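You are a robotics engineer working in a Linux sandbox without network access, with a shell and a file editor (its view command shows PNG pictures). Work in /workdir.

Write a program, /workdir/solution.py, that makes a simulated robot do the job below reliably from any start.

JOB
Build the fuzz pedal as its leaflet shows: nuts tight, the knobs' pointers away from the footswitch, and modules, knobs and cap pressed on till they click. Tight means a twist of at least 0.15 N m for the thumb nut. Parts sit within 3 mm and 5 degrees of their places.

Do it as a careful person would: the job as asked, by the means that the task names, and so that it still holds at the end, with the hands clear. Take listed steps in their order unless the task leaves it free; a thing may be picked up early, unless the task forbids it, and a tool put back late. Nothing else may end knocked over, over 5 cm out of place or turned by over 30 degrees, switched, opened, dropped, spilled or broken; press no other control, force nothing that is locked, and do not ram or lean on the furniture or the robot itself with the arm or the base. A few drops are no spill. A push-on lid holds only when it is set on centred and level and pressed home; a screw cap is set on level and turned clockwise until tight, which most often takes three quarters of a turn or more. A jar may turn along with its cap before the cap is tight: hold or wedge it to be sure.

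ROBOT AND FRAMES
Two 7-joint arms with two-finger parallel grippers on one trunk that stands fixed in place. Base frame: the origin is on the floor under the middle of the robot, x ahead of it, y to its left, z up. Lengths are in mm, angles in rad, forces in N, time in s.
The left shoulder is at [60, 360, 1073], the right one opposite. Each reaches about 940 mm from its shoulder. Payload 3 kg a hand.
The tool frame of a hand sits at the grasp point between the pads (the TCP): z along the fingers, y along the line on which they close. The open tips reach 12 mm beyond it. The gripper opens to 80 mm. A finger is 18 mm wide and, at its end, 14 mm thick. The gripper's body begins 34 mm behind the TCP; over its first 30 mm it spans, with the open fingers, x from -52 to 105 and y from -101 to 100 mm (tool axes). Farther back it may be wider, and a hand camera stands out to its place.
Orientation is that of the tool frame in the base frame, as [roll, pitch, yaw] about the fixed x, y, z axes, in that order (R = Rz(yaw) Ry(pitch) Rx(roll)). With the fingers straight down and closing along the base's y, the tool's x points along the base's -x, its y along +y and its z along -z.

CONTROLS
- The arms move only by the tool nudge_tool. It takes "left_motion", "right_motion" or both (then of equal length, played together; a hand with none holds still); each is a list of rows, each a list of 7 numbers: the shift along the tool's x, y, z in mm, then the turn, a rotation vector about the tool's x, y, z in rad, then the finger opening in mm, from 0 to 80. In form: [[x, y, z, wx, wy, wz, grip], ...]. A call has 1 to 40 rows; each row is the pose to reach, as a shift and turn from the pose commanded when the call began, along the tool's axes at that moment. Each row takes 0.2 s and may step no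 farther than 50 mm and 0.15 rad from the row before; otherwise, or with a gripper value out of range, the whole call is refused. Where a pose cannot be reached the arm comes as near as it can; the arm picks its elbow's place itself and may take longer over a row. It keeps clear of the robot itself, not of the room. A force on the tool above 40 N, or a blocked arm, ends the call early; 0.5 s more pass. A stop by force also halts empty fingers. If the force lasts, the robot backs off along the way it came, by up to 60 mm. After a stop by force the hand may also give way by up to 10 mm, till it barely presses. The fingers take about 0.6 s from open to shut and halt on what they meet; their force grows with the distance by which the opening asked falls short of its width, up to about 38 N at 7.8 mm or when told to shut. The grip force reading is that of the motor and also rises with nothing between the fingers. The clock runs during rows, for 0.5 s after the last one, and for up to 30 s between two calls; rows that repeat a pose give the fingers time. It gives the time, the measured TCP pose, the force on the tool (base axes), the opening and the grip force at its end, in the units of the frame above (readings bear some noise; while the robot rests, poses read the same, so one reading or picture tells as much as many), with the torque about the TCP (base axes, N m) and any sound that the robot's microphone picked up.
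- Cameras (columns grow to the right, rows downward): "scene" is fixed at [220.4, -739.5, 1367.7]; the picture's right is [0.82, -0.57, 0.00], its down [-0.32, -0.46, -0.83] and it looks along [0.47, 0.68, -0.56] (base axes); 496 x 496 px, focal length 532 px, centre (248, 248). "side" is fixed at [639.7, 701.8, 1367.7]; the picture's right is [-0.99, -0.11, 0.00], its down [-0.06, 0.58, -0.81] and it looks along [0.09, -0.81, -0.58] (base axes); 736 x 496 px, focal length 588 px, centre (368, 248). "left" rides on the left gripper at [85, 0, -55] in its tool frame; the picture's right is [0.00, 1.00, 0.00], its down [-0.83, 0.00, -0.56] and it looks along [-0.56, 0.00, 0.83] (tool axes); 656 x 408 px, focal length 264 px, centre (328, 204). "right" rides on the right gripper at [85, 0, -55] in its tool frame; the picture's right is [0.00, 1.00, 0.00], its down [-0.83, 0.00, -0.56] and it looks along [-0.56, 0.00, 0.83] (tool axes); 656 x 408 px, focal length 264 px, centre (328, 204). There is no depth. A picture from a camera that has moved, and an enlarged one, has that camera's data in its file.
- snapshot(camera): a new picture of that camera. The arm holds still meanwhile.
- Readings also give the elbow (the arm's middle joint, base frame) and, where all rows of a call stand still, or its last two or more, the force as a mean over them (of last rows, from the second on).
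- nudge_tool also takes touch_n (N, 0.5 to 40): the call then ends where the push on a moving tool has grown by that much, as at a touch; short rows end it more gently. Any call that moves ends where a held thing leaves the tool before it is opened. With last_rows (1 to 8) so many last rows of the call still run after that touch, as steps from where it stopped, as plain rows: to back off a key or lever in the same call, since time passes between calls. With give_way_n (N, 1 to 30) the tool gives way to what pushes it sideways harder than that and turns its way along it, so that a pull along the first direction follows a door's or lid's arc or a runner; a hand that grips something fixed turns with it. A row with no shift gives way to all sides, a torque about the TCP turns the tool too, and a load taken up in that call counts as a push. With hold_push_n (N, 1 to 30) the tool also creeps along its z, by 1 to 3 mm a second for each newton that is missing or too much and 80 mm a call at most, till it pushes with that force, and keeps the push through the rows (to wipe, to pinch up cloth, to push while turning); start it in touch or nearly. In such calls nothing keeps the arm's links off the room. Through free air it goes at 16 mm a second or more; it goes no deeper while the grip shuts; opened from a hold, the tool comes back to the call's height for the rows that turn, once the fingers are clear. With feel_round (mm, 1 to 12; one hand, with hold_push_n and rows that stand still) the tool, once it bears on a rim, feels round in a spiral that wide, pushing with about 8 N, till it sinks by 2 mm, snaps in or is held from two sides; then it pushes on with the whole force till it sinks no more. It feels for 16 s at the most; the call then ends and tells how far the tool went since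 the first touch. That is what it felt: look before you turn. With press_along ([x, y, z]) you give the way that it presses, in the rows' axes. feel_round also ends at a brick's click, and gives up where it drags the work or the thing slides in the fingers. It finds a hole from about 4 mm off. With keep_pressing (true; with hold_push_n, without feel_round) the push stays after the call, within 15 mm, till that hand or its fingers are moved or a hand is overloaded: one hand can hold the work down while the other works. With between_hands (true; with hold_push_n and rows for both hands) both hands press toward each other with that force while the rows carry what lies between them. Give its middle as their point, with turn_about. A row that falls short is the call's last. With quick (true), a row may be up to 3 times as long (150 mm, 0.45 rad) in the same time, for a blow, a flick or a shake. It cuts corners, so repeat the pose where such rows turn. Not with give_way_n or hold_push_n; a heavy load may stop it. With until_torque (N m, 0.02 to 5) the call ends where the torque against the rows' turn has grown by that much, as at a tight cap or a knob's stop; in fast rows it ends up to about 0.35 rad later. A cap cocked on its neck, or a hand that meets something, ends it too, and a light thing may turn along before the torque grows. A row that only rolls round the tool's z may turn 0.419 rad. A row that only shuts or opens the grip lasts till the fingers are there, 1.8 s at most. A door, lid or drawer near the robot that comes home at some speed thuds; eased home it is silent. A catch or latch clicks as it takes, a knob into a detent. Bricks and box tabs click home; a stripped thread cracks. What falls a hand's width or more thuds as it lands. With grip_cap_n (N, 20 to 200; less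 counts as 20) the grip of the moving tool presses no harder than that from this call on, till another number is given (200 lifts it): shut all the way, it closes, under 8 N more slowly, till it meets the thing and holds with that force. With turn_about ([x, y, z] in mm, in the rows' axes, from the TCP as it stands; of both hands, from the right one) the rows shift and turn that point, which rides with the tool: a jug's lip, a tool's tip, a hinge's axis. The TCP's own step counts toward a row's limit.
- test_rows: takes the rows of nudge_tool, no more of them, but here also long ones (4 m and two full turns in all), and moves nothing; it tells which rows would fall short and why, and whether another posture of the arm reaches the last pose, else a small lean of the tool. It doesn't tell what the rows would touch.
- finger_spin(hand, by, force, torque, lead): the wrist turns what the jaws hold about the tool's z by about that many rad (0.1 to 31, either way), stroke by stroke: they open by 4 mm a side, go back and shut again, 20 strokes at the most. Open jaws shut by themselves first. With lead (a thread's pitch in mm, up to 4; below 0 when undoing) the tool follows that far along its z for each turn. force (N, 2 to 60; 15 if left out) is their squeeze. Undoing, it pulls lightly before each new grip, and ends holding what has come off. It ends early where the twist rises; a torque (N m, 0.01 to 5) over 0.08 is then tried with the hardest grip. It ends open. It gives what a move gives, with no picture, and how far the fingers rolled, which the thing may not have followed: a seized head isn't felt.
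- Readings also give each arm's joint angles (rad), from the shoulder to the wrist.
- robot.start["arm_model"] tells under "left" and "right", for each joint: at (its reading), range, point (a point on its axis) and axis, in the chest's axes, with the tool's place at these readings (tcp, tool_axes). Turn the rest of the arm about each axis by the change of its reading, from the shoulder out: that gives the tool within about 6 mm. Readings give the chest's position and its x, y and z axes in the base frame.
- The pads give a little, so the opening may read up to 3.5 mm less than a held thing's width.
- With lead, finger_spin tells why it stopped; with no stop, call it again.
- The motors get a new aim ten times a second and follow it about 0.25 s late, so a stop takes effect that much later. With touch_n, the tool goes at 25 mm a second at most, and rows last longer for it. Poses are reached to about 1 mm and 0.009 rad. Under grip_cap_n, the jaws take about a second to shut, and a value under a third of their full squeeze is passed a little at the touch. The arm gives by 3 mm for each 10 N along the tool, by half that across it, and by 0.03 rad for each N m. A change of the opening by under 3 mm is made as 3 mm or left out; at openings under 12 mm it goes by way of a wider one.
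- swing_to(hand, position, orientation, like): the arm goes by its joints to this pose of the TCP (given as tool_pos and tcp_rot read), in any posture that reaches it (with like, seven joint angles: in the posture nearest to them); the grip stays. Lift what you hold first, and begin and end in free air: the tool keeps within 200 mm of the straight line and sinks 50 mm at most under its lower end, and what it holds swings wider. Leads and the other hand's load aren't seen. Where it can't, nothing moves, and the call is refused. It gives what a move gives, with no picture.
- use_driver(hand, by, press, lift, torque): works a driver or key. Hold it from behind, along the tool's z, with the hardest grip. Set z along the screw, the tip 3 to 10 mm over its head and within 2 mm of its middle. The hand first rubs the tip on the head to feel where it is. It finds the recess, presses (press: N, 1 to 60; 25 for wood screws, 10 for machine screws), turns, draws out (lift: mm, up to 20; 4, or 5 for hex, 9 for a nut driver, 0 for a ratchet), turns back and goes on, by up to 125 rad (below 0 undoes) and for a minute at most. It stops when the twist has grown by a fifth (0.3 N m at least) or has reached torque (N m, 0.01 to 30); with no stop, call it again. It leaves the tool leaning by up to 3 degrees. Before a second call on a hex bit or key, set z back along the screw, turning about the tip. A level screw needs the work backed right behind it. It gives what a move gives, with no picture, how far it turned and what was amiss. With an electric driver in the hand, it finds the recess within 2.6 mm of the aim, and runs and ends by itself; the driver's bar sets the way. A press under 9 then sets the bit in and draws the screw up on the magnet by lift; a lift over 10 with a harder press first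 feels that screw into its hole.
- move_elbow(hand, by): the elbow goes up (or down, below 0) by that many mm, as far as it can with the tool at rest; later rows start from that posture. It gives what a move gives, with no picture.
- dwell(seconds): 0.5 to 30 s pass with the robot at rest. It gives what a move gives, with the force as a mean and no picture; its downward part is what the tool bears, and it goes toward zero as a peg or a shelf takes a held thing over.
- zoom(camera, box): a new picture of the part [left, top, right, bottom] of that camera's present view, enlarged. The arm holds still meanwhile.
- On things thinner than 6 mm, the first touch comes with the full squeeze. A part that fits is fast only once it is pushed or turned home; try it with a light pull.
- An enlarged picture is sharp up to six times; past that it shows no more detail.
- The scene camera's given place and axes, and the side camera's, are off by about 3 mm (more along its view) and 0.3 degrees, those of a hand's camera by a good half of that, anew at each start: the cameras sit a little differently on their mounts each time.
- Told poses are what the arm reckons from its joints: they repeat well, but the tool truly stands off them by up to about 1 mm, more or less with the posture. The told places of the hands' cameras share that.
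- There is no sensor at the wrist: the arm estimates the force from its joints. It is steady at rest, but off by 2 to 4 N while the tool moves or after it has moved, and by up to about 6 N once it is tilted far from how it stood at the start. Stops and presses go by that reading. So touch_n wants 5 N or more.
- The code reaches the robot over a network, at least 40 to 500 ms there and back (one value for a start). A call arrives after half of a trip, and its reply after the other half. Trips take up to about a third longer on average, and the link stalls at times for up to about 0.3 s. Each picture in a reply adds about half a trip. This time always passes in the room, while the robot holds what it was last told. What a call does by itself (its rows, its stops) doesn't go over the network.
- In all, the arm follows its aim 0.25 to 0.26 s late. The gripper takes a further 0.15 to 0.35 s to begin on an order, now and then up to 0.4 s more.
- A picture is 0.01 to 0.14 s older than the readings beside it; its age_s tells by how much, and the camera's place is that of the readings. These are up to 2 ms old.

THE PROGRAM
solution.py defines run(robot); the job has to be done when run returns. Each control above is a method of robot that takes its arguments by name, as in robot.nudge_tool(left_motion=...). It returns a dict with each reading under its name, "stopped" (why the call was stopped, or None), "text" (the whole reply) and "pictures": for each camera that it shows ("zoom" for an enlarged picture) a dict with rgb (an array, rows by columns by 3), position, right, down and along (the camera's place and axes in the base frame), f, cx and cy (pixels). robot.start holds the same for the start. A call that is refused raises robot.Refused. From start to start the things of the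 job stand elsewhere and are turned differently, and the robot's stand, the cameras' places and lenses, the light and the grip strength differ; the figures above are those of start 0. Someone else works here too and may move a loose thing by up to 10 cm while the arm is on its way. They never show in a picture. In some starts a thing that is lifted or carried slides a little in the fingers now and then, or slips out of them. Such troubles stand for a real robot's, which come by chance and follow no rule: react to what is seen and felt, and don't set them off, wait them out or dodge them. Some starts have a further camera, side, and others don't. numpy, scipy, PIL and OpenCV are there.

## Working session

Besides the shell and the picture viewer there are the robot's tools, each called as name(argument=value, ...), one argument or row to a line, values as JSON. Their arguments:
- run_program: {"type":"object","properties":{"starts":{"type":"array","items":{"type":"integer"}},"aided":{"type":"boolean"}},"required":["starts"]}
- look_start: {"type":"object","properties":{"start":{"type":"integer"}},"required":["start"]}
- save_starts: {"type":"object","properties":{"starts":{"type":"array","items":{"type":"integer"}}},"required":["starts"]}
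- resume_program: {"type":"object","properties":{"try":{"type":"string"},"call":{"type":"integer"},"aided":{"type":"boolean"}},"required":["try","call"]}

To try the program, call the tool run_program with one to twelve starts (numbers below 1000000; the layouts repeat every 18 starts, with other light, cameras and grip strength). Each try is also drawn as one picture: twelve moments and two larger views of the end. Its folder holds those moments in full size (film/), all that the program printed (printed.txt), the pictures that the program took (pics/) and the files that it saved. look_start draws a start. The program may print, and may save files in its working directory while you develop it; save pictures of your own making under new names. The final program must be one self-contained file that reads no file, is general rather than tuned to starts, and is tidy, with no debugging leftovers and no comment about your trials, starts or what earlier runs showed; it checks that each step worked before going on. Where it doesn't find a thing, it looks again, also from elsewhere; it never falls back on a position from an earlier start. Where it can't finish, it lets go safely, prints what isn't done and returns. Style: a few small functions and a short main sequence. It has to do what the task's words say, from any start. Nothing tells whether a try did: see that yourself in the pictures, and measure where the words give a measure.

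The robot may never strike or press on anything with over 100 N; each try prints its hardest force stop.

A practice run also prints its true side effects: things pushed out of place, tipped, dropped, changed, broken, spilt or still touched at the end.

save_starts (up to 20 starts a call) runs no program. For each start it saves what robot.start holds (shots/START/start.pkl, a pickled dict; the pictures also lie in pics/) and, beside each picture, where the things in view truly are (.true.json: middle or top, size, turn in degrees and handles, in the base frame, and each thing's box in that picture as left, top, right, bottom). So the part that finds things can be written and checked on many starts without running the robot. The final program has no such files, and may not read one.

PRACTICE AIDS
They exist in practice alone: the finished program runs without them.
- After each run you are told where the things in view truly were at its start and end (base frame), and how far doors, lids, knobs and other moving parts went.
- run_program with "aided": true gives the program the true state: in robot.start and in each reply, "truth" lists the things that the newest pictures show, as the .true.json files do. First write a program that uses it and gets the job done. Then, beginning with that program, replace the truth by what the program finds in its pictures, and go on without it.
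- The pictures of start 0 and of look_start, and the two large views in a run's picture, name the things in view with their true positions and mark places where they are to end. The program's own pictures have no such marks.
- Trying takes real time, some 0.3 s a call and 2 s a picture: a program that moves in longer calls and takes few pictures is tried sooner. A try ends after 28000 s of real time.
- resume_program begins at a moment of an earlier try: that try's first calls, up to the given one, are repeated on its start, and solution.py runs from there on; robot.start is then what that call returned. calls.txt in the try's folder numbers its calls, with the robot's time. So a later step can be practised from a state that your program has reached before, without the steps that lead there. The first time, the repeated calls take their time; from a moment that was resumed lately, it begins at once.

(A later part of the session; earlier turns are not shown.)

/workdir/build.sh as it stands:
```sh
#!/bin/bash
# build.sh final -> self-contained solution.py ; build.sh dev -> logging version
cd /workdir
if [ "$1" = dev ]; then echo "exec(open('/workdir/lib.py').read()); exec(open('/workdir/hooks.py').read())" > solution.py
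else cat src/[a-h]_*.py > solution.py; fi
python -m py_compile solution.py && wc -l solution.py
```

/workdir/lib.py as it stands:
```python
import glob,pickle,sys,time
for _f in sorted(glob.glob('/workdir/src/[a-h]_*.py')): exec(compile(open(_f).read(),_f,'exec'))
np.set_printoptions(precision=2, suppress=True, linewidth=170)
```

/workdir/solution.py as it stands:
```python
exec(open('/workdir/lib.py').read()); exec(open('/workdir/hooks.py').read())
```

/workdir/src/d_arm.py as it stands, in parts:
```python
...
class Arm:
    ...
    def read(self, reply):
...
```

```bash
cd /workdir; cat src/e_find.py src/f_plan.py
```

```text
# ---------------------------------------------------------------- finding things

PEDAL_SPREAD = [2, 2, 0.12, 0.0007, 0.0007, 0.02]


def mat_grey(view):
    """The colour of the mat, which is the least red of the large things in the middle of the table."""
    points = np.array([(x, y, TABLE) for x in range(590, 920, 10) for y in range(-250, 250, 10)])
    columns, rows = view.project(points[view.shows(points)]).astype(int).T
    colours = cv2.blur(view.rgb, (5, 5))[rows, columns].astype(float)
    warmth = colours[:, 0] / (colours[:, 2] + 1)
    return colours[np.abs(warmth - np.percentile(warmth, 35)) < 0.15].mean(axis=0)


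def find_mat(views):
    cells = np.stack(np.meshgrid(np.arange(500, 1000, 2), np.arange(-640, 640, 2), TABLE), axis=-1)[:, :, 0]
    votes = sum(cv2.remap(view.colours(0.6)["grey"] - np.float32(0.25), view.project(cells).astype(np.float32),
                          None, cv2.INTER_NEAREST) for view in views)
    sums = cv2.blur(votes, (173, 368), borderType=cv2.BORDER_CONSTANT)
    guess = level(cells[np.unravel_index(sums.argmax(), sums.shape)])
    pose, _ = fit(SHAPES["mat"], guess, views, [20, 20, 10, 0.002, 0.002, 0.03], reach=8)
    return Part("mat", level(pose[:3, 3], yaw_of(pose)))


def colour_spots(kind, view, known, relief, atop):
    """The spots of a part's colour in a view, the densest first, beside the known parts or else atop them."""
    shape, colour, grain = SHAPES[kind], MAIN_COLOUR[kind], (view.eye[2] - TABLE) / view.f
    taken, size = view.mask_of(known, 6 / grain), int(shape.radius / grain)
    mask = view.colours(grain)[colour] & (taken & ~view.mask_of(known, 2 / grain, (None, colour)) if atop else ~taken)
    density = cv2.blur(cv2.blur(mask.astype(np.float32), (size, size)), (size, size))
    while density.max() > 0.12:
        pixel = np.array(np.unravel_index(density.argmax(), density.shape))[::-1]
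        cv2.circle(density, pixel, int(1.3 * size), 0, -1)
        place = view.landing(shape, pixel, relief)
        if 555 < place[0] < 980 and -120 < place[1] * np.sign(view.eye[1]) < 570 and view.shows(place[None])[0]:
            yield place


def bore_merit(kind, pose, view):
    """Positive where a bore that faces the camera is seen, negative where it is missing."""
    if kind not in BORES or len(view.contours(BORES[kind], pose)[0]) < 8:
        return 0
    _, match = fit(BORES[kind], pose, [view], [0.3] * 3 + [0.01] * 3, 0.8)
    return min(match - 0.4, 0.2) * min(1.5, 3 * abs(unit(view.eye - pose[:3, 3]) @ pose[:3, 2]))


def oddness(kind, pose):
    """How unlikely it is that a part lies so: all but the modules mostly stand upright."""
    return 0 if kind in SOCKETS else 0.3 * np.sin(lean_of(pose)) + 0.1 * (lean_of(pose) > 2)


def locate(kind, view, middle, span, relief, expected=None):
    """Looks for a part that rests on the relief within span of a point; gives a rating, the match and its pose.

    A small part is sought more thoroughly where it is expected in a certain pose."""
    def add(guesses, uneven):
        for rating, pose in guesses:
            pose, match = fit(shape, pose, [view], spread_on(uneven), max(2.0, shape.radius / 20))
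            rating += bore_merit(kind, pose, view) if thorough else -oddness(kind, pose)
            points = apply(pose, shape.filling)
            doubt = max(0, 0.7 - view.shows(points).mean(), view.doubled(shape, points) - 0.4)
            options.append((rating + match - uneven * 3 / shape.radius - 2 * doubt, match, pose))

    def best():
        return max(options, key=lambda option: option[0])

    shape, options = SHAPES[kind], []
    small = shape.radius < 30
    thorough = small and expected is not None
    place = view.landing(shape, view.project(middle), relief) - shape.middle[2] * UP
    search = Search(shape, view, place + shape.middle[2] * UP, span)
    flats = search.leaders((resting(shape, rest, place) for rest in RESTS[kind]), 16 if small else 3)
    add(flats, False)
    if expected is not None:
        add([search.rate(expected)], is_uneven(shape, expected, relief))
    for rating, pose in flats[:3]:
        if best()[1] < 0.78 and is_uneven(shape, pose, relief):
            propped = search.prop(pose, relief)
            add([propped, search.climb(*propped), search.climb(rating, pose)], True)
    if thorough and best()[1] < (0.85 if is_uneven(shape, best()[2], relief) else 0.6):
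        add(search.leaders((resting(shape, turn, place) for turn in spun(LEANS, *RESTS[kind])), 8), True)
    return best()


def track(part, view):
    """The pose of a large part that may have been moved by a hand's width or, less likely, swung round."""
    search, options = Search(part.shape, view, part.middle, 125), []
    for yaws in np.split(np.linspace(-np.pi / 4, 7 * np.pi / 4, 160), 4):
        rating, pose = search.best(turned(part.pose, yaw * UP) for yaw in yaws)
        pose, match = fit(part.shape, sweep(part.shape, pose, view, [12, 4]), [view], PEDAL_SPREAD)
        options.append((rating + match - 0.04 * angle_between(pose, part.pose), pose))
    return max(options, key=lambda option: option[0])[1]


def refind(part, view, spread, axes=np.eye(3)):
    """The exact pose of a part that may have slid along the first two axes or turned about the third."""
    pose, match = fit(part.shape, part.pose, [view], spread, 1.5, axes)
    for spans, enough in (([4], 0.9), ([min(24, 0.6 * part.shape.radius), 4], 0.52)):
        if match < enough:
            other, rival = fit(part.shape, sweep(part.shape, part.pose, view, spans, axes), [view], spread, 1.0, axes)
            pose, match = (other, rival) if rival > match + 0.08 else (pose, match)
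    required(match > 0.4, f"the {part.kind} is not seen where it should be")
    return pose


def is_uneven(shape, pose, relief):
    return np.ptp(relief.under(apply(pose, shape.filling), 9)) > 1


def spread_on(uneven):
    return [4, 4, 4, 0.1, 0.1, 0.2] if uneven else [4, 4, 1, 0.007, 0.007, 0.2]


def sightings(kind, view, known, relief, atop):
    """The part of a kind that would best explain each spot of its colour, with a rating."""
    view = view.behind(known) if atop else view
    for spot in colour_spots(kind, view, known, relief, atop):
        rating, _, pose = locate(kind, view, spot, max(10, 0.45 * SHAPES[kind].radius), relief)
        yield rating - 0.35 * atop, Part(kind, pose)


def distinct(options):
    """The rated parts, the best first, without those that overlap a better one."""
    kept = []
    for rating, part in sorted(options, key=lambda option: -option[0]):
        if all(np.linalg.norm(part.middle - other.middle) > 1.3 * part.shape.radius for _, other in kept):
            kept.append((rating, part))
    return kept


def find_parts(kind, count, views, mat, known, misses=()):
    """The likeliest parts of a kind other than the known ones, each with its rating.

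    The search goes on while too few are convincing. Places where a closer look has missed one count for less."""
    relief, options, layers = Relief(mat, known), [], {False, any(part.mounted for part in known)}
    searches = [sightings(kind, view, known, relief, atop) for atop, view in product(layers, views)]
    for batch in (count + (1 if SHAPES[kind].radius > 20 else 4), 8, 16):
        for rating, part in (sighting for search in searches for sighting in islice(search, batch)):
            missed = sum(miss.kind == kind and np.linalg.norm(miss.middle - part.middle) < 20 for miss in misses)
            options.append((rating - 0.3 * missed, part))
        if sum(rating > 1.45 for rating, _ in distinct(options)) >= count:
            break
    return distinct(options)


# ---------------------------------------------------------------- planning

Grasp = namedtuple("Grasp", "pose width cost tilt")
Plan = namedtuple("Plan", "cost arm grasp goal final", defaults=[False])


def cheapest(plans):
    return min(plans, key=lambda plan: plan.cost, default=None)


def grips(point, angles, width, bites, most=-1, cost=0.0):
    """Ways to close on a point of a part, at angles to its x axis or (None) along its z axis.

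    The fingertips pass the point by one of the bites; most is the tilt for which the pedal leaves room."""
    hands = [frame(point, (np.pi / 2, 0, 0)) if angle is None else hand_pose(point, np.radians(angle - 90))
             for angle in angles]
    return [(hand @ half, width, bites, most, cost + 0.1 * (most < 0)) for hand in hands for half in spins(2)]


ALL_ROUND = range(0, 180, 15)
MODULE_GRIPS = [grip for angle, width, most in ((90, 16, 0), (0, 12.1, -1), (None, 19, -1))
                for grip in grips((0, 0, 9.5), [angle], width, (1.5, 0, -1.5, -3), most)]
GRIPS = {"case": grips((-58.4, 0, 33), [0], 3.2, (6,), 0.3) + grips((-58.4, -32, 33), [0], 3.2, (6,), 0.3, 0.4),
         "battery": grips((-1, 0, 13), [90], 26.4, (2,), 0) + grips((0, 0, 13), [0], 48, (5,))
         + grips((-16, 0, 13), [90], 26.4, (3, 0), cost=0.5) + grips((13, 0, 13), [90], 26.4, (3, 0), cost=0.5),
         "board": grips((*SWITCH, 15), [90], 18, (2,), 0.15) + grips((*SWITCH, 32), ALL_ROUND[::2], 12, (5,))
         + [grip for shaft in SHAFTS for grip in grips((*shaft, 29), ALL_ROUND[::2], 7.7, (7,))],
         "red": MODULE_GRIPS, "yellow": MODULE_GRIPS,
         "lid": grips((2, 0, 14), [0], 10, (7, 4), 0.15) + grips((2, 0, 14), [90], 40, (7, 4), 0.3, 0.1),
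         "nut": grips((0, 0, 8.5), ALL_ROUND[::2], 24.2, (2.5, 1), 0)
         + grips((0, 0, 6), ALL_ROUND[::2], 24.2, (2, 1), cost=0.2),
         "knob": grips((0, 0, 8.25), ALL_ROUND, 18.8, (4, 0.5, -2), 0) + grips((0, 0, 8.25), [None], 16.5, (3, 0)),
         "cap": grips((0, 0, 6.6), ALL_ROUND, 24.1, (3, -0.5), 0)}
TILTS = (0, 0.15, -0.15, 0.3, -0.3, 0.42, -0.42, 0.55, -0.55)
STEEPEST = 0.85
# The play of the jaws and the margin round the fingers, from grazing what stands beside a part to ample room.
ROOMS = [(-2, 0), (PLAY / 2, 0), (PLAY, 2), (16, 2)]
# The lean from which a part rights itself when let go.
SAFE_LEAN = dict.fromkeys(["battery", "red", "yellow", "nut", "cap"], 0.31) | {"knob": 0.45}


def grasps(part, direct):
    """Poses of the hand on a part, in the part's frame. A wedged part may be taken off its middle."""
    slides = (0, 4, -4) if part.wedged and not direct else (0,)
    for square, width, bites, most, cost in GRIPS[part.kind]:
        sides = [side for side in (square @ quarter for quarter in QUARTERS) if (part.pose @ side)[2, 2] < -0.4]
        for side, tilt, slide, (rank, bite) in product(sides, TILTS, slides, enumerate(bites)):
            if abs(tilt) <= most or not direct:
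                pose = side @ frame(turn=(0, tilt, 0)) @ frame((slide, 0, bite - TIP))
                if not PALM.nears(apply(inverse(pose), part.shape.corners), 3):
                    yield Grasp(pose, width, cost + 0.15 * rank + 0.5 * abs(tilt) + 0.05 * abs(slide), tilt)


def has_room(hand, gap, relief, margin=2):
    return (relief.clearance(apply(hand, finger_points(gap)), margin) > 0.45 * margin
            and relief.clearance(apply(hand, PALM.filling), 3 * margin) > 3)


def tightness(hand, grasp, relief, wedged):
    """How cramped the fingers are round a part, from 0 for ample room; infinite where they do not fit."""
    rooms = ROOMS if wedged else ROOMS[2:]
    fits = list(takewhile(lambda room: has_room(hand, grasp.width + room[0], relief, room[1]), rooms))
    return len(rooms) - len(fits) if fits else np.inf


def opening_for(part, grasp):
    return grasp.width + (PLAY / 2 if part.wedged else PLAY)


def picks(bench, part, relief, direct=False):
    """The ways to take a part up from where it lies."""
    pose = relief.settle(part)
    for grasp, arm in product(grasps(part, direct), bench.arms):
        hand = pose @ grasp.pose
        effort = arm.effort(hand)
        if effort < 1.2 and (tight := tightness(hand, grasp, relief, part.wedged)) < np.inf:
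            change = 0.1 * min(angle_between(arm.pose, hand), 1) if arm is bench.active else 0.15
            yield Plan(effort + grasp.cost + change + 0.3 * tight, arm, grasp, None)


def plan_direct(bench, part, seat):
    """The best way to bring a part to a pose with a single grasp, if there is one."""
    found, relief = [], bench.relief(part)
    for plan, twin in product(picks(bench, part, relief, True), part.twins):
        hand = seat @ twin @ plan.grasp.pose
        effort = plan.arm.effort(hand)
        if effort < 0.8 and relief.clearance(apply(hand, PALM.filling), 6) > 2:
            swing = abs(plan.arm.wrist_turn(hand) - plan.arm.wrist_turn(part.pose @ plan.grasp.pose))
            found.append(plan._replace(cost=plan.cost + effort + 0.03 * swing, goal=seat @ twin, final=True))
    return cheapest(found)


def untilted(grasp):
    return grasp.pose @ frame(turn=(0, -grasp.tilt, 0))


def levelled(part, grasp):
    """The turn of a part that stays on the side it lies on, with the jaws level."""
    return squared(part.pose @ untilted(grasp)) @ inverse(untilted(grasp))


def toppled(grasp):
    """The turn of a part that is tipped onto its next side, with the hand's camera going over the top."""
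    return inverse(untilted(grasp) @ LYING)


def let_down(shape, pose, grasp):
    """A part as near to a resting pose as the hand can put it."""
    tilt, ground = tilt_of(pose @ grasp), apply(pose, shape.corners)[:, 2].min()
    leaning = turned(pose, unit(tilt) * min(0, STEEPEST - np.linalg.norm(tilt)))
    return resting(shape, leaning, np.r_[apply(pose, shape.middle)[:2], ground])


def clears_ground(shape, turn, grasp):
    """Whether the fingers stay off the ground when they put a part down in a turn."""
    hand = let_down(shape, resting(shape, turn, np.zeros(3)), grasp) @ grasp
    return apply(hand, FINGER.corners)[:, 2].min() > 1


def stand_ups(bench, part, relief):
    """The picks after which a part can be stood upright, or laid on its side if it is upside down.

    Each has the part's new turn as its goal."""
    for plan in picks(bench, part, relief):
        for goal in [toppled(plan.grasp)] if part.inverted else part.ends:
            hand = goal @ plan.grasp.pose
            lean = np.linalg.norm(tilt_of(hand)) - STEEPEST
            steady = lean < SAFE_LEAN.get(part.kind, 0) and (lean < -0.2 or hand[2, 0] > 0)
            if steady and clears_ground(part.shape, goal, plan.grasp.pose):
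                yield plan._replace(cost=plan.cost + 3 * max(0, lean), goal=goal)


def is_ready(bench, part, relief):
    """Whether a part can be taken just as it has to be held over each of its places in the pedal."""
    plans = [plan for plan in picks(bench, part, relief, True) if plan.cost < 0.6]
    return all(any(plan.arm.effort(seat.pose @ twin @ plan.grasp.pose) < 0.7 for plan in plans for twin in part.twins)
               for seat in bench.reserved if seat.kind == part.kind)


def can_stand_up(bench, part, relief):
    return any(stand_ups(bench, part, relief))


def free_spots(bench, part, arm, relief):
    """Places on the bare mat with room for a part and the fingers round it, the handiest first."""
    grid = np.stack(np.meshgrid(np.arange(-150, 151, 15), np.arange(-345, 346, 15), 0), axis=-1).reshape(-1, 3)
    spots = apply(bench.mat.pose, grid)
    spots = spots[relief.under(spots, int(min(part.shape.radius + 16, 40))) < spots[:, 2] + 1]
    stretch = np.linalg.norm((spots - arm.shoulder)[:, :2], axis=1)
    return spots[np.argsort(np.linalg.norm(spots - part.middle, axis=1) + 3 * (stretch - 700).clip(0))]


def landings(bench, part, plan, relief, count):
    """The plan with its goal on each of the handiest free spots, in every turn that the hand can reach."""
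    arm, grasp = plan.arm, plan.grasp.pose
    turn = arm.wrist_turn(part.pose @ grasp)
    for spot in free_spots(bench, part, arm, relief)[:count]:
        goals = [resting(part.shape, spin @ plan.goal, spot) for spin in spins(12)]
        for goal in sorted(goals, key=lambda goal: abs(arm.wrist_turn(goal @ grasp) - turn)):
            hand = let_down(part.shape, goal, grasp) @ grasp
            if (arm.effort(hand) < 1.2 and np.abs(relief.under(apply(goal, part.shape.filling), 6) - spot[2]).max() < 1
                    and has_room(hand, plan.grasp.width + PLAY, relief)):
                yield plan._replace(goal=goal)


def find_room(bench, part, plans, suits):
    """One of the plans with a free spot for its goal, where the part then lies so that it suits."""
    relief = bench.relief(part, also=bench.reserved)
    for (count, stride), plan in product(((25, 1), (200, 11)), sorted(plans, key=lambda plan: plan.cost)[:6]):
        for landing in islice(landings(bench, part, plan, relief, count), 0, 30 * stride, stride):
            if suits(bench, part.at(landing.goal), relief):
                return landing
    return None


def plan_aside(bench, part):
    """The best way to put a part on a free spot: ready to be mounted or, failing that, ready to be stood up."""
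    relief = bench.relief(part)
    shifts = (plan._replace(goal=levelled(part, plan.grasp)) for plan in picks(bench, part, relief))
    return (find_room(bench, part, stand_ups(bench, part, relief), can_stand_up if part.inverted else is_ready)
            or find_room(bench, part, shifts, can_stand_up))


def finished_pedal(pose):
    return [Part("case", pose), *(Part(kind, pose @ level(place)) for kind, place in STEPS)]


def route_to(case, goal):
    """Copies of the case along its way to a goal."""
    turn = turn_of(inverse(case.pose) @ goal)
    return [Part("case", shifted(case.pose @ frame(turn=share * turn), share * (goal - case.pose)[:3, 3]))
            for share in np.linspace(0.1, 1, 7)]


def in_the_way(bench, route):
    swept = Relief(bench.mat, route)
    return [part for part in bench.loose()
            if swept.under(apply(part.pose, part.shape.filling), 8).max() > bench.mat.pose[2, 3] + 20]


def plan_route(bench, goals):
    """The way of the case to that one of the goals for which there is the least to clear."""
    routes = [route_to(bench.first("case"), goal) for goal in goals]
    return min(routes, key=lambda route: sum(part.shape.radius + 20 for part in in_the_way(bench, route)))


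def to_clear(bench, route):
    """The parts in the way of the case, and those that the pedal would hem in at its end."""
    pedal, parts = finished_pedal(route[-1].pose), in_the_way(bench, route)
    for part in bench.loose():
        if part not in parts and np.linalg.norm(part.middle - pedal[0].middle) < 200:
            relief = Relief(bench.mat, pedal + [other for other in bench.loose() if other is not part])
            if not any(plan.cost < 1.1 for plan in stand_ups(bench, part, relief)):
                parts.append(part)
    return parts
```

```bash
cd /workdir; cat src/g_bench.py src/h_job.py
```

```text
# ---------------------------------------------------------------- moving things

class Bench:
    """The two arms and what is known of the things on the table."""

    def __init__(self, robot):
        self.arms = [Arm(robot, "left"), Arm(robot, "right")]
        # A picture that shows nothing to measure makes the reckoning fail, which is trouble like any other.
        self.troubles = (Trouble, robot.Refused, ValueError, IndexError, cv2.error)
        self.mat, self.parts, self.reserved, self.active = None, [], [], None
        self.known, self.misses, self.way_back, self.home, self.unchecked = False, [], None, None, None

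    def first(self, kind):
        return required(next((part for part in self.parts if part.kind == kind), None), f"no {kind} is in sight")

    def loose(self):
        return [part for part in self.parts if not part.mounted]

    def pedal(self):
        return [part for part in self.parts if part.mounted]

    def outside(self):
        """The member by which the pedal is best seen."""
        return next((part for part in self.pedal() if part.kind == "lid"), self.first("case"))

    def relief(self, without=None, also=()):
        return Relief(self.mat, [part for part in [*self.parts, *also] if part is not without])

    def lies_low(self, part):
        """Whether a part lies on the mat or the table, and not on another thing."""
        return self.relief(part).under(part.middle) < self.mat.pose[2, 3] + 4

    def update(self, part, pose):
        """Notes a new pose of a part; the members of the pedal go together."""
        change = pose @ inverse(part.pose)
        for member in self.parts:
            if member is part or member.mounted and part.mounted:
                member.pose = change @ member.pose

    def note_shut(self):
        """From now on the lid stands for the whole outside of the pedal."""
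        self.first("lid").shape = SHAPES["shut case"]
        for member in self.pedal():
            member.covered = member.kind != "lid"

    def close_up(self, arm, part, margin, points=None):
        """A picture round a part or some points, with all other parts as things that may hide it."""
        view = arm.close_up(apply(part.pose, part.shape.corners) if points is None else points, margin)
        return view.behind(other for other in self.parts if other is not part)

    def overview(self, arm):
        """A sharp picture of the hand's half of the table from straight above."""
        arm.rise(900)
        arm.opening = 80.0
        arm.withdraw(hand_pose((640, 240 * arm.side, 1060), np.pi, (0, -0.6, 0)))
        if self.mat is None:
            arm.calibrate()
        whole = arm.picture()
        boxes = [(left, top, left + 246, top + 153) for top in (27, 180) for left in (82, 328)]
        tiles = [arm.picture(box) for box in boxes]
        evened = [tile.rgb * (whole.rgb[top:bottom, left:right].mean(axis=(0, 1)) / tile.rgb.mean(axis=(0, 1)))
                  for tile, (left, top, right, bottom) in zip(tiles, boxes)]
        rgb = np.vstack([np.hstack(evened[:2]), np.hstack(evened[2:])]).clip(0, 255).astype(np.uint8)
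        view = View(rgb, tiles[0].f, tiles[0].centre, whole.pose, arm.grey, whole.screens)
        arm.grey = view.grey = mat_grey(view)
        return view

    def survey(self):
        """Finds the pedal and all loose parts anew."""
        views = [self.overview(arm) for arm in sorted(self.arms, key=lambda arm: arm is not self.active)]
        self.active, self.mat = None, self.mat or find_mat(views)
        self.parts = self.pedal()
        if self.parts:
            pedal = self.outside()
            view = min(views, key=lambda view: abs(view.eye[1] - pedal.middle[1]))
            self.update(pedal, track(pedal, view))
        for kind in dict.fromkeys(KIT):
            missing = KIT.count(kind) - sum(part.kind == kind for part in self.parts)
            if missing:
                found = find_parts(kind, missing, views, self.mat, self.parts, self.misses)
                self.parts += [part for _, part in found[:missing]]
        self.first("case").mounted = self.known = True

    def engage(self, arm):
        """Makes room for one arm by drawing the other back."""
        if arm is not self.active:
            next(other for other in self.arms if other is not arm).park()
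            self.active = arm

    def travel(self, arm, goal):
        """Goes up, across and down to a pose, no higher than the things on the way call for."""
        self.engage(arm)
        points = [PALM.filling, finger_points(max(arm.opening, arm.gap))]
        points = np.vstack(points + ([apply(arm.hold, arm.held.shape.filling)] if arm.held else []))
        relief = self.relief(arm.held)
        needed = max(pose[2, 3] + 8 - relief.clearance(apply(pose, points), 8)
                     for pose in [arm.pose] + arm.path(arm.pose, goal, 10))
        arm.rise(needed)
        arm.go(shifted(goal, max(0, needed - goal[2, 3]) * UP))

    def see_pedal(self, arm, member=None, points=None):
        """Measures where the pedal stands, from the whole of it or from one member of it round some points."""
        seen = member or self.outside()
        view = self.close_up(arm, seen, 20, points)
        self.update(seen, refind(seen, view, PEDAL_SPREAD))
        return view

    def look(self, arm, part):
        """Finds a part near where it was, from the hand's place or else from another side; gives the picture."""
        if part.mounted:
            return self.see_pedal(arm)
        for turn in (0, np.copysign(1.3, arm.wrist_turn(arm.pose))):
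            if turn:
                self.travel(arm, arm.pose @ level((0, 0, 0), turn))
            view = self.close_up(arm, part, 12)
            rating, match, pose = locate(part.kind, view, part.middle, 12, self.relief(part), part.pose)
            if rating > 1.2 and match > 0.45:
                twins = spun([pose], *TWINS.get(part.kind, [UPRIGHT]))
                part.pose = min(twins, key=lambda twin: angle_between(twin, part.pose))
                return view
        self.miss(part)

    def miss(self, part, lack="is not where it was"):
        """Gives up on a part, which may have been something else that looked like it."""
        self.misses.append(part)
        raise Trouble(f"the {part.kind} {lack}")

    def approach(self, part, planner):
        """Brings a hand over a part and plans anew with what it sees there; gives the plan and the picture."""
        plan = planner() or cheapest(picks(self, part, Relief(self.mat, [])))
        if not plan:
            return None, None
        if plan.arm.elbow_drift > 0.9:
            plan.arm.park()
        for _ in range(3):
            arm = plan.arm
            arm.opening = opening_for(part, plan.grasp)
            self.travel(arm, shifted(part.pose @ plan.grasp.pose, 65 * UP))
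            view, plan = self.look(arm, part), planner()
            if not plan or plan.arm is arm and angle_between(arm.pose, part.pose @ plan.grasp.pose) < 0.5:
                break
        return plan, view

    def take(self, part, planner):
        """Grips a part; gives the plan that goes with the grip, or None where there is no way."""
        plan, high = self.approach(part, planner)
        if not plan:
            return None
        arm, grasp = plan.arm, plan.grasp
        arm.opening = opening_for(part, grasp)
        self.travel(arm, backed_off(part.pose @ grasp.pose, 45))
        arm.go(backed_off(part.pose @ grasp.pose, 20), 8, touch_n=10)
        spread = PEDAL_SPREAD if part.mounted else spread_on(is_uneven(part.shape, part.pose, self.relief(part)))
        pose, match = fit(part.shape, part.pose, [high, self.close_up(arm, part, 6)], spread, 1.5)
        if match < 0.3:
            self.miss(part)
        self.update(part, pose)
        arm.go(backed_off(part.pose @ grasp.pose, 12), 4, touch_n=8)
        arm.go(part.pose @ grasp.pose, 3, touch_n=8)
        arm.grip(0)
        arm.clicked = False
        required(-4 < arm.gap - grasp.width < 2, f"the fingers missed the {part.kind}")
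        if not part.mounted:
            arm.held, arm.hold, self.way_back = part, inverse(arm.pose) @ part.pose, plan._replace(goal=part.pose)
        return plan

    def put_down(self, plan):
        """Sets the held part down where the plan has its goal."""
        arm, part = plan.arm, plan.arm.held
        hand = let_down(part.shape, plan.goal, inverse(arm.hold)) @ inverse(arm.hold)
        self.travel(arm, shifted(hand, 12 * UP))
        arm.go(shifted(hand, 10 * UP))
        if arm.move(shifted(hand, 3 * UP), 3, touch_n=9):
            arm.move(shifted(hand, -3 * UP), 1, touch_n=7)
        arm.release()
        part.pose, part.wedged = plan.goal, False

    def move_aside(self, part):
        """Puts a part on a free spot, if there is a way; gives whether there was."""
        plan = plan_aside(self, part) and self.take(part, lambda: plan_aside(self, part))
        if plan:
            self.put_down(plan)
        return bool(plan)

    def let_go(self):
        """Puts back what is still held and opens the fingers."""
        self.known, arm = False, self.active
        with suppress(*self.troubles):
            if arm and arm.held:
                arm.grip(0)
                if arm.gap > 3 and not arm.held.mounted:
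                    self.put_down(self.way_back)
        with suppress(*self.troubles):
            if arm and not arm.opening:
                arm.release()


# ---------------------------------------------------------------- the job

def slide_pedal(bench, goal):
    """Slides the pedal over the mat till its case has the given pose."""
    case, member = bench.first("case"), bench.outside()
    goal = goal @ inverse(case.pose) @ member.pose
    plan = required(bench.take(member, lambda: plan_direct(bench, member, goal)), "no way to take hold of the pedal")
    bench.home = case.pose if bench.home is None else bench.home
    plan.arm.go(shifted(goal, (member.pose - goal)[2, 3] * UP) @ plan.grasp.pose, 6, touch_n=25)
    bench.update(member, goal)
    plan.arm.release(rise=55)
    bench.see_pedal(plan.arm)


def shift_pedal(bench, goals):
    """Clears a way and slides the pedal to one of the goals."""
    route = plan_route(bench, goals)
    bench.reserved = route + finished_pedal(route[-1].pose)
    for part in to_clear(bench, route):
        bench.move_aside(part)
    slide_pedal(bench, route[-1].pose)


def draw_pedal_near(bench):
    """Brings the pedal to where both hands reach all of it from above, unless it stands there."""
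    pose = bench.first("case").pose
    goals = [level((x, y, pose[2, 3])) for x in (690, 675) for y in (0, 12, -12, 24, -24)]
    if min(np.linalg.norm((goal - pose)[:3, 3]) for goal in goals) > 20 or abs(yaw_of(pose)) > 0.3:
        shift_pedal(bench, goals)
    bench.reserved = finished_pedal(bench.first("case").pose)


def take_cleared(bench, part, planner):
    """Takes a part, after putting aside as many of the loose things near it as that needs."""
    plan = bench.take(part, planner)
    if not plan and any(picks(bench, part, Relief(bench.mat, bench.pedal()))):
        gaps = {other: np.linalg.norm(other.middle - part.middle) - other.shape.radius for other in bench.loose()}
        bench.reserved.append(Part("case", level(part.middle)))
        for other in sorted(gaps, key=gaps.get):
            if not plan and other is not part and gaps[other] < 70 and bench.move_aside(other):
                plan = bench.take(part, planner)
    return plan


def take_freed(bench, part, planner):
    """Takes a part. If it is hemmed in, the pedal is slid away; failing that, the fingers do with less room."""
    plan, case = take_cleared(bench, part, planner), bench.first("case")
    away = (case.middle - part.middle) * (1, 1, 0)
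    if not plan and np.linalg.norm(away) < 180 and bench.lies_low(part):
        shifts = [apply(frame(turn=turn * UP), 60 * unit(away)) for turn in (0, 0.5, -0.5)]
        shift_pedal(bench, [shifted(case.pose, shift) for shift in shifts])
        plan = take_cleared(bench, part, planner)
    if not plan:
        part.wedged = True
        plan = take_cleared(bench, part, planner)
    return plan or bench.miss(part, "cannot be reached")


def fetch(bench, kind, place):
    """Takes up a part for a place in the pedal, after standing it up or moving it into the open if need be."""
    def direct(part):
        return plan_direct(bench, part, bench.first("case").pose @ level(place))

    parts = required([part for part in bench.loose() if part.kind == kind], f"no {kind} is in sight")
    part = min(parts, key=lambda part: (bench.lies_low(part), getattr(direct(part), "cost", np.inf)))
    for _ in range(6):
        draw_pedal_near(bench)
        plan = take_freed(bench, part, lambda: direct(part) or plan_aside(bench, part))
        if plan.final:
            return part, plan
        bench.put_down(plan)
    raise Trouble(f"the {kind} cannot be taken as it has to be held")


def insert(bench, arm, seat):
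    """Lowers the held part into a seat, which is its pose in the pedal, till it bears there."""
    part, case = arm.held, bench.first("case")
    owner, _, entry, bears, _ = SEATS[part.kind]

    def hand(height):
        return shifted(case.pose @ seat @ inverse(arm.hold), height * UP)

    def is_in():
        return arm.pose[2, 3] < hand(bears + 2.5)[2, 3]

    high = max(entry + 14, 50 - apply(seat, part.shape.corners)[:, 2].min())
    arm.see_held()
    for width in (2.5, 4, 4, 5.5):
        bench.travel(arm, hand(high))
        arm.see_held()
        bench.see_pedal(arm)
        arm.go(hand(high), 8)
        arm.go(hand(entry + 9), 4, touch_n=8)
        arm.see_held()
        bench.see_pedal(arm, bench.first(owner), apply(case.pose @ seat, 1.2 * part.shape.corners))
        if arm.move(hand(entry + 2), 2, touch_n=8):
            arm.move(hand(-3), 0.7, touch_n=6)
        if not is_in():
            arm.feel(width)
        if is_in():
            return
    raise Trouble(f"the {part.kind} does not go into its place")


def turn_over(bench, part, plan):
    """Lays down a module that proved to be upside down, noting which end belongs up."""
    part.twins = [twin for twin in MODULE_TWINS if twin[2, 2] * part.pose[2, 2] < 0]
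    plan.arm.rise(plan.arm.pose[2, 3] + 12)
    plan.arm.see_held()
    landing = find_room(bench, part, [plan._replace(goal=toppled(plan.grasp))], can_stand_up)
    bench.put_down(required(landing, f"no room to turn the {part.kind} over"))


def tighten(bench, arm):
    """Runs the held nut down its stud till it is felt to be tight and is seen to lie on the lid."""
    nut, idle, height = arm.held, [arm.torque], arm.pose[2, 3]
    nut.mounted, lid_top = True, bench.first("lid").pose[2, 3] + 3
    lowest = height - nut.pose[2, 3] + lid_top
    for _ in range(30):
        roll = arm.roll
        if arm.screw() and arm.wind_up(np.mean(idle)):
            with suppress(Trouble):
                arm.see_held()
            if nut.pose[2, 3] < lid_top + 2:
                return
        height = max(lowest, height - PITCH * (arm.roll - roll) / (2 * np.pi))
        arm.turn_back(height)
        idle.append(arm.torque)
    raise Stuck("a nut does not get tight")


def put_in(bench, kind, place):
    """Puts a part in its place in the pedal and makes it fast; gives the part and how it was held."""
    fixing = SEATS[kind].fixing
    for _ in range(3):
        part, plan = fetch(bench, kind, place)
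        arm, seat = plan.arm, inverse(bench.first("case").pose) @ plan.goal
        insert(bench, arm, seat)
        if fixing == "thread":
            tighten(bench, arm)
        if fixing != "snap" or arm.press(PUSHES[:2] if len(part.ends) > 1 else PUSHES):
            arm.release(4, rise=45)
            part.pose, part.mounted = bench.first("case").pose @ seat, True
            return part, plan
        required(kind in SOCKETS, f"the {kind} does not click")
        turn_over(bench, part, plan)
    raise Trouble(f"the {kind} does not click")


def look_over(bench, part, plan, height=45):
    """Brings the hand over a mounted part and measures where the pedal stands."""
    bench.travel(plan.arm, shifted(part.pose @ plan.grasp.pose, height * UP))
    bench.see_pedal(plan.arm, bench.first("case") if part.kind == "lid" else None)


def seen_in_place(bench, part, plan, height=45):
    """The pose in which a mounted part is seen from above."""
    look_over(bench, part, plan, height)
    return refind(part, bench.close_up(plan.arm, part, 8), [2, 2, 2, 0.03, 0.03, 0.08])


def aim(bench, knob, plan):
    """Twists a knob on its shaft till it is seen to point away from the footswitch."""
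    for _ in range(4):
        seen = seen_in_place(bench, knob, plan)
        twist = yaw_of(knob.pose @ inverse(seen))
        if abs(twist) < 0.02:
            return
        plan.arm.go(turned(knob.pose @ plan.grasp.pose, -twist * UP), 4, touch_n=8)
        plan.arm.grip(0)
        plan.arm.go(turned(plan.arm.pose, twist * UP))
        plan.arm.release(4, rise=45)
    required(abs(twist) < 0.07, "a knob does not point the right way")


def check_seat(bench, part, plan):
    """Makes sure that a part that is only laid in sits in its place."""
    for height in (45, 80):
        with suppress(Trouble):
            seen = part.at(seen_in_place(bench, part, plan, height))
            if np.linalg.norm(seen.middle - part.middle) < 2.8 and angle_between(seen.pose, part.pose) < 0.06:
                return
    part.mounted, bench.unchecked = False, None
    raise Trouble(f"the {part.kind} does not sit in its place")


def mount(bench, kind, place):
    """Mounts a part and looks it over; after trouble in the looking, only that is done again."""
    bench.unchecked = bench.unchecked or put_in(bench, kind, place)
    if kind == "knob":
        aim(bench, *bench.unchecked)
    elif kind == "nut":
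        look_over(bench, *bench.unchecked)
    elif not SEATS[kind].fixing:
        check_seat(bench, *bench.unchecked)
    if kind == "lid":
        bench.note_shut()
    bench.unchecked = None


def attempt(bench, step, *details):
    """Does a step. After trouble it lets go, looks over the whole table again and starts the step anew."""
    for left in reversed(range(6)):
        try:
            if not bench.known:
                bench.survey()
            return step(bench, *details)
        except bench.troubles as trouble:
            if not left:
                raise Stuck(trouble) from trouble
            bench.let_go()


def run(robot):
    bench, to_mount = Bench(robot), list(STEPS)
    try:
        attempt(bench, draw_pedal_near)
        while to_mount:
            attempt(bench, mount, *to_mount[0])
            to_mount.pop(0)
        attempt(bench, slide_pedal, bench.home)
    except Stuck as reason:
        bench.let_go()
        print(f"Stopped: {reason}. Not done:", ", ".join(kind for kind, _ in to_mount) or "putting the pedal back")
    for arm in bench.arms:
        with suppress(*bench.troubles):
            arm.park()
```

```bash
cd /workdir; cat exp.py; cat lg.sh; grep -n -i "drop\|trouble\|stuck" runs/072_start134/log.txt | cut -c1-200 | head -40; echo; grep -n -i "drop\|trouble\|stuck" runs/072_start98/log.txt | cut -c1-200 | head -40; echo; grep -n -i "drop\|trouble\|stuck" runs/072_start39/log.txt | cut -c1-200 | head -40
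```

```text
_nudge=Arm.nudge; RNG=np.random.default_rng(); DROPS=[]; BENCH=[]
_engage=Bench.engage
def engage(s,arm): BENCH[:]=[s]; _engage(s,arm)
Bench.engage=engage
CHANCE=dict(knob=.3,cap=.4,nut=.25,red=.08,yellow=.08,battery=.08,lid=.05,board=.05)
def nudge(s,rows,**k):
    rows=np.array(rows,float)
    if s.held and not s.held.mounted and not k and not rows[:,6].any() and np.linalg.norm(rows[-1,:3])>15 and len(DROPS)<6 and s.gap>3 and DROPS.count(s.held.kind)<(3 if s.held.kind=='knob' else 1):
        at=apply(inverse(BENCH[0].first('case').pose)@s.pose,rows[:,:3]+s.hold[:3,3]); over=np.flatnonzero((np.abs(at[:,:2])>(72,86)).any(1)&(at[:,2]>45))
        if len(over) and RNG.random()<CHANCE[s.held.kind]:
            n=int(RNG.choice(over))+1; rows=np.vstack([rows,rows[-1:],rows[-1:],rows[-1:]])[:n+1]; rows[max(n-2,0):,6]=min(80,s.gap+12)
            _nudge(s,rows); _nudge(s,[[0]*6+[0]]*2); s.stopped='dropped'; DROPS.append(s.held.kind)
            say('DROPPED',s.held.kind,s.pose[:3,3],s.gap); print('DROP',s.held.kind); return
    _nudge(s,rows,**k)
Arm.nudge=nudge
#!/bin/bash
# lg.sh run from to [width]
awk -v a=$2 -v b=$3 '{n=substr($1,2)+0} n>=a && n<=b' runs/$1/log.txt | cut -c1-${4:-210} | sed -E "s/ +/ /g; s/\[ /[/g; s/ \]/]/g; s/\{'touch_n': ([0-9]+)\}/t\1/; s/stopped in row ([0-9]+) \((left|right) hand\):/r\1/"
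102:[89 176s] TROUBLE the left hand did not get where it was to go attempt>mount>put_in>insert>travel>go>required
261:[227 426s] DROPPED yellow [ 680.03 -110.29  832.04] 0.0
263:[227 426s] TROUBLE the right hand did not get where it was to go attempt>mount>put_in>insert>travel>go>required
376:[326 613s] DROPPED lid [ 805.81 -163.42  830.71] 0.0
378:[326 613s] TROUBLE the right hand did not get where it was to go attempt>mount>put_in>insert>travel>rise>go>required
513:[446 873s] DROPPED nut [753.08 249.56 833.87] 0.0
515:[446 873s] TROUBLE the left hand did not get where it was to go attempt>mount>put_in>insert>travel>rise>go>required
625:[545 1093s] DROPPED knob [ 609.78 -149.48  832.07] 0.0
627:[545 1093s] TROUBLE the left hand did not get where it was to go attempt>mount>put_in>insert>travel>rise>go>required
668:[582 1198s] DROPPED knob [601.84 -80.58 814.16] 0.0
670:[582 1198s] TROUBLE the left hand did not get where it was to go attempt>mount>put_in>fetch>put_down>travel>go>required
764:[666 1377s] DROPPED knob [ 710.93 -180.64  834.83] 0.0
766:[666 1377s] TROUBLE the right hand did not get where it was to go attempt>mount>put_in>insert>travel>go>required
864:[751 1558s] TROUBLE the knob is not where it was attempt>mount>put_in>fetch>take_freed>take_cleared>take>approach>look>miss
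901:[783 1677s] TROUBLE the knob is not where it was attempt>mount>put_in>fetch>take_freed>take_cleared>take>miss
926:[803 1744s] TROUBLE the knob is not where it was attempt>mount>put_in>fetch>take_freed>take_cleared>take>approach>look>miss
951:[823 1819s] TROUBLE the knob is not where it was attempt>mount>put_in>fetch>take_freed>take_cleared>take>approach>look>miss
977:[845 1894s] TROUBLE the knob is not where it was attempt>mount>put_in>fetch>take_freed>take_cleared>take>miss
1007:[870 1978s] TROUBLE the knob is not where it was run>attempt

102:[91 175s] DROPPED battery [652.66 352.25 834.98] 0.0
104:[91 175s] TROUBLE the left hand did not get where it was to go attempt>mount>put_in>insert>travel>go>required
350:[309 575s] DROPPED lid [737.56 -57.86 834.66] 0.0
352:[309 575s] TROUBLE the right hand did not get where it was to go attempt>mount>put_in>insert>travel>go>required
413:[362 680s] DROPPED nut [610.01 175.42 830.24] 0.0
415:[362 680s] TROUBLE the right hand did not get where it was to go attempt>mount>put_in>insert>travel>rise>go>required
513:[449 896s] TROUBLE no nut is in sight attempt>mount>put_in>fetch>required
530:[463 911s] TROUBLE no nut is in sight attempt>mount>put_in>fetch>required
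545:[475 945s] TROUBLE no nut is in sight attempt>mount>put_in>fetch>required
560:[487 980s] TROUBLE no nut is in sight attempt>mount>put_in>fetch>required
575:[499 1014s] TROUBLE no nut is in sight attempt>mount>put_in>fetch>required
590:[511 1049s] TROUBLE no nut is in sight run>attempt

100:[90 178s] DROPPED battery [697.56 376.48 834.62] 0.0
102:[90 178s] TROUBLE the left hand did not get where it was to go attempt>mount>put_in>insert>travel>rise>go>required
166:[146 294s] DROPPED board [826.49 369.76 837.19] 0.0
168:[146 294s] TROUBLE the left hand did not get where it was to go attempt>mount>put_in>insert>travel>rise>go>required
555:[489 1017s] DROPPED knob [ 634.11 -132.02  832.94] 0.0
557:[489 1017s] TROUBLE the left hand did not get where it was to go attempt>mount>put_in>insert>travel>go>required
592:[520 1093s] DROPPED knob [ 662.41 -140.85  833.8 ] 0.0
594:[520 1093s] TROUBLE the right hand did not get where it was to go attempt>mount>put_in>insert>travel>go>required
737:[646 1366s] TROUBLE the knob is not where it was attempt>mount>put_in>fetch>take_freed>take_cleared>take>approach>look>miss
770:[674 1473s] TROUBLE the knob is not where it was attempt>mount>put_in>fetch>take_freed>take_cleared>take>miss
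800:[700 1570s] TROUBLE the knob is not where it was attempt>mount>put_in>fetch>take_freed>take_cleared>take>approach>look>miss
849:[743 1677s] DROPPED knob [ 632.79 -218.05  829.08] 0.0
851:[743 1677s] TROUBLE the right hand did not get where it was to go attempt>mount>put_in>insert>travel>rise>go>required
```

```bash
cd /workdir; cp -r src src_bak10; mv exp.py exp_drops2.py; ./build.sh final; awk 'length>120' solution.py | wc -l; cp solution.py solution_073.py
python - <<'E'
import ast,re,collections
src=open('/workdir/solution.py').read()
t=ast.parse(src)
names=[n.name for n in ast.walk(t) if isinstance(n,(ast.FunctionDef,ast.ClassDef))]
for n in t.body:
    if isinstance(n,ast.Assign):
        for x in n.targets:
            for y in ast.walk(x):
                if isinstance(y,ast.Name): names.append(y.id)
    if isinstance(n,(ast.Import,ast.ImportFrom)):
        names+= [a.asname or a.name for a in n.names]
for n in names:
    if len(re.findall(r'\b'+n+r'\b',src))<2: print('unused',n)
print([ (n.name,n.end_lineno-n.lineno+1) for n in ast.walk(t) if isinstance(n,ast.FunctionDef) and n.end_lineno-n.lineno>26])
print(re.findall(r'.*(?:open\(|truth|print\().*',src))
E
```

```text
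1669 solution.py
0
unused run
[('locate', 31), ('insert', 28)]
['        print(f"Stopped: {reason}. Not done:", ", ".join(kind for kind, _ in to_mount) or "putting the pedal back")']
```

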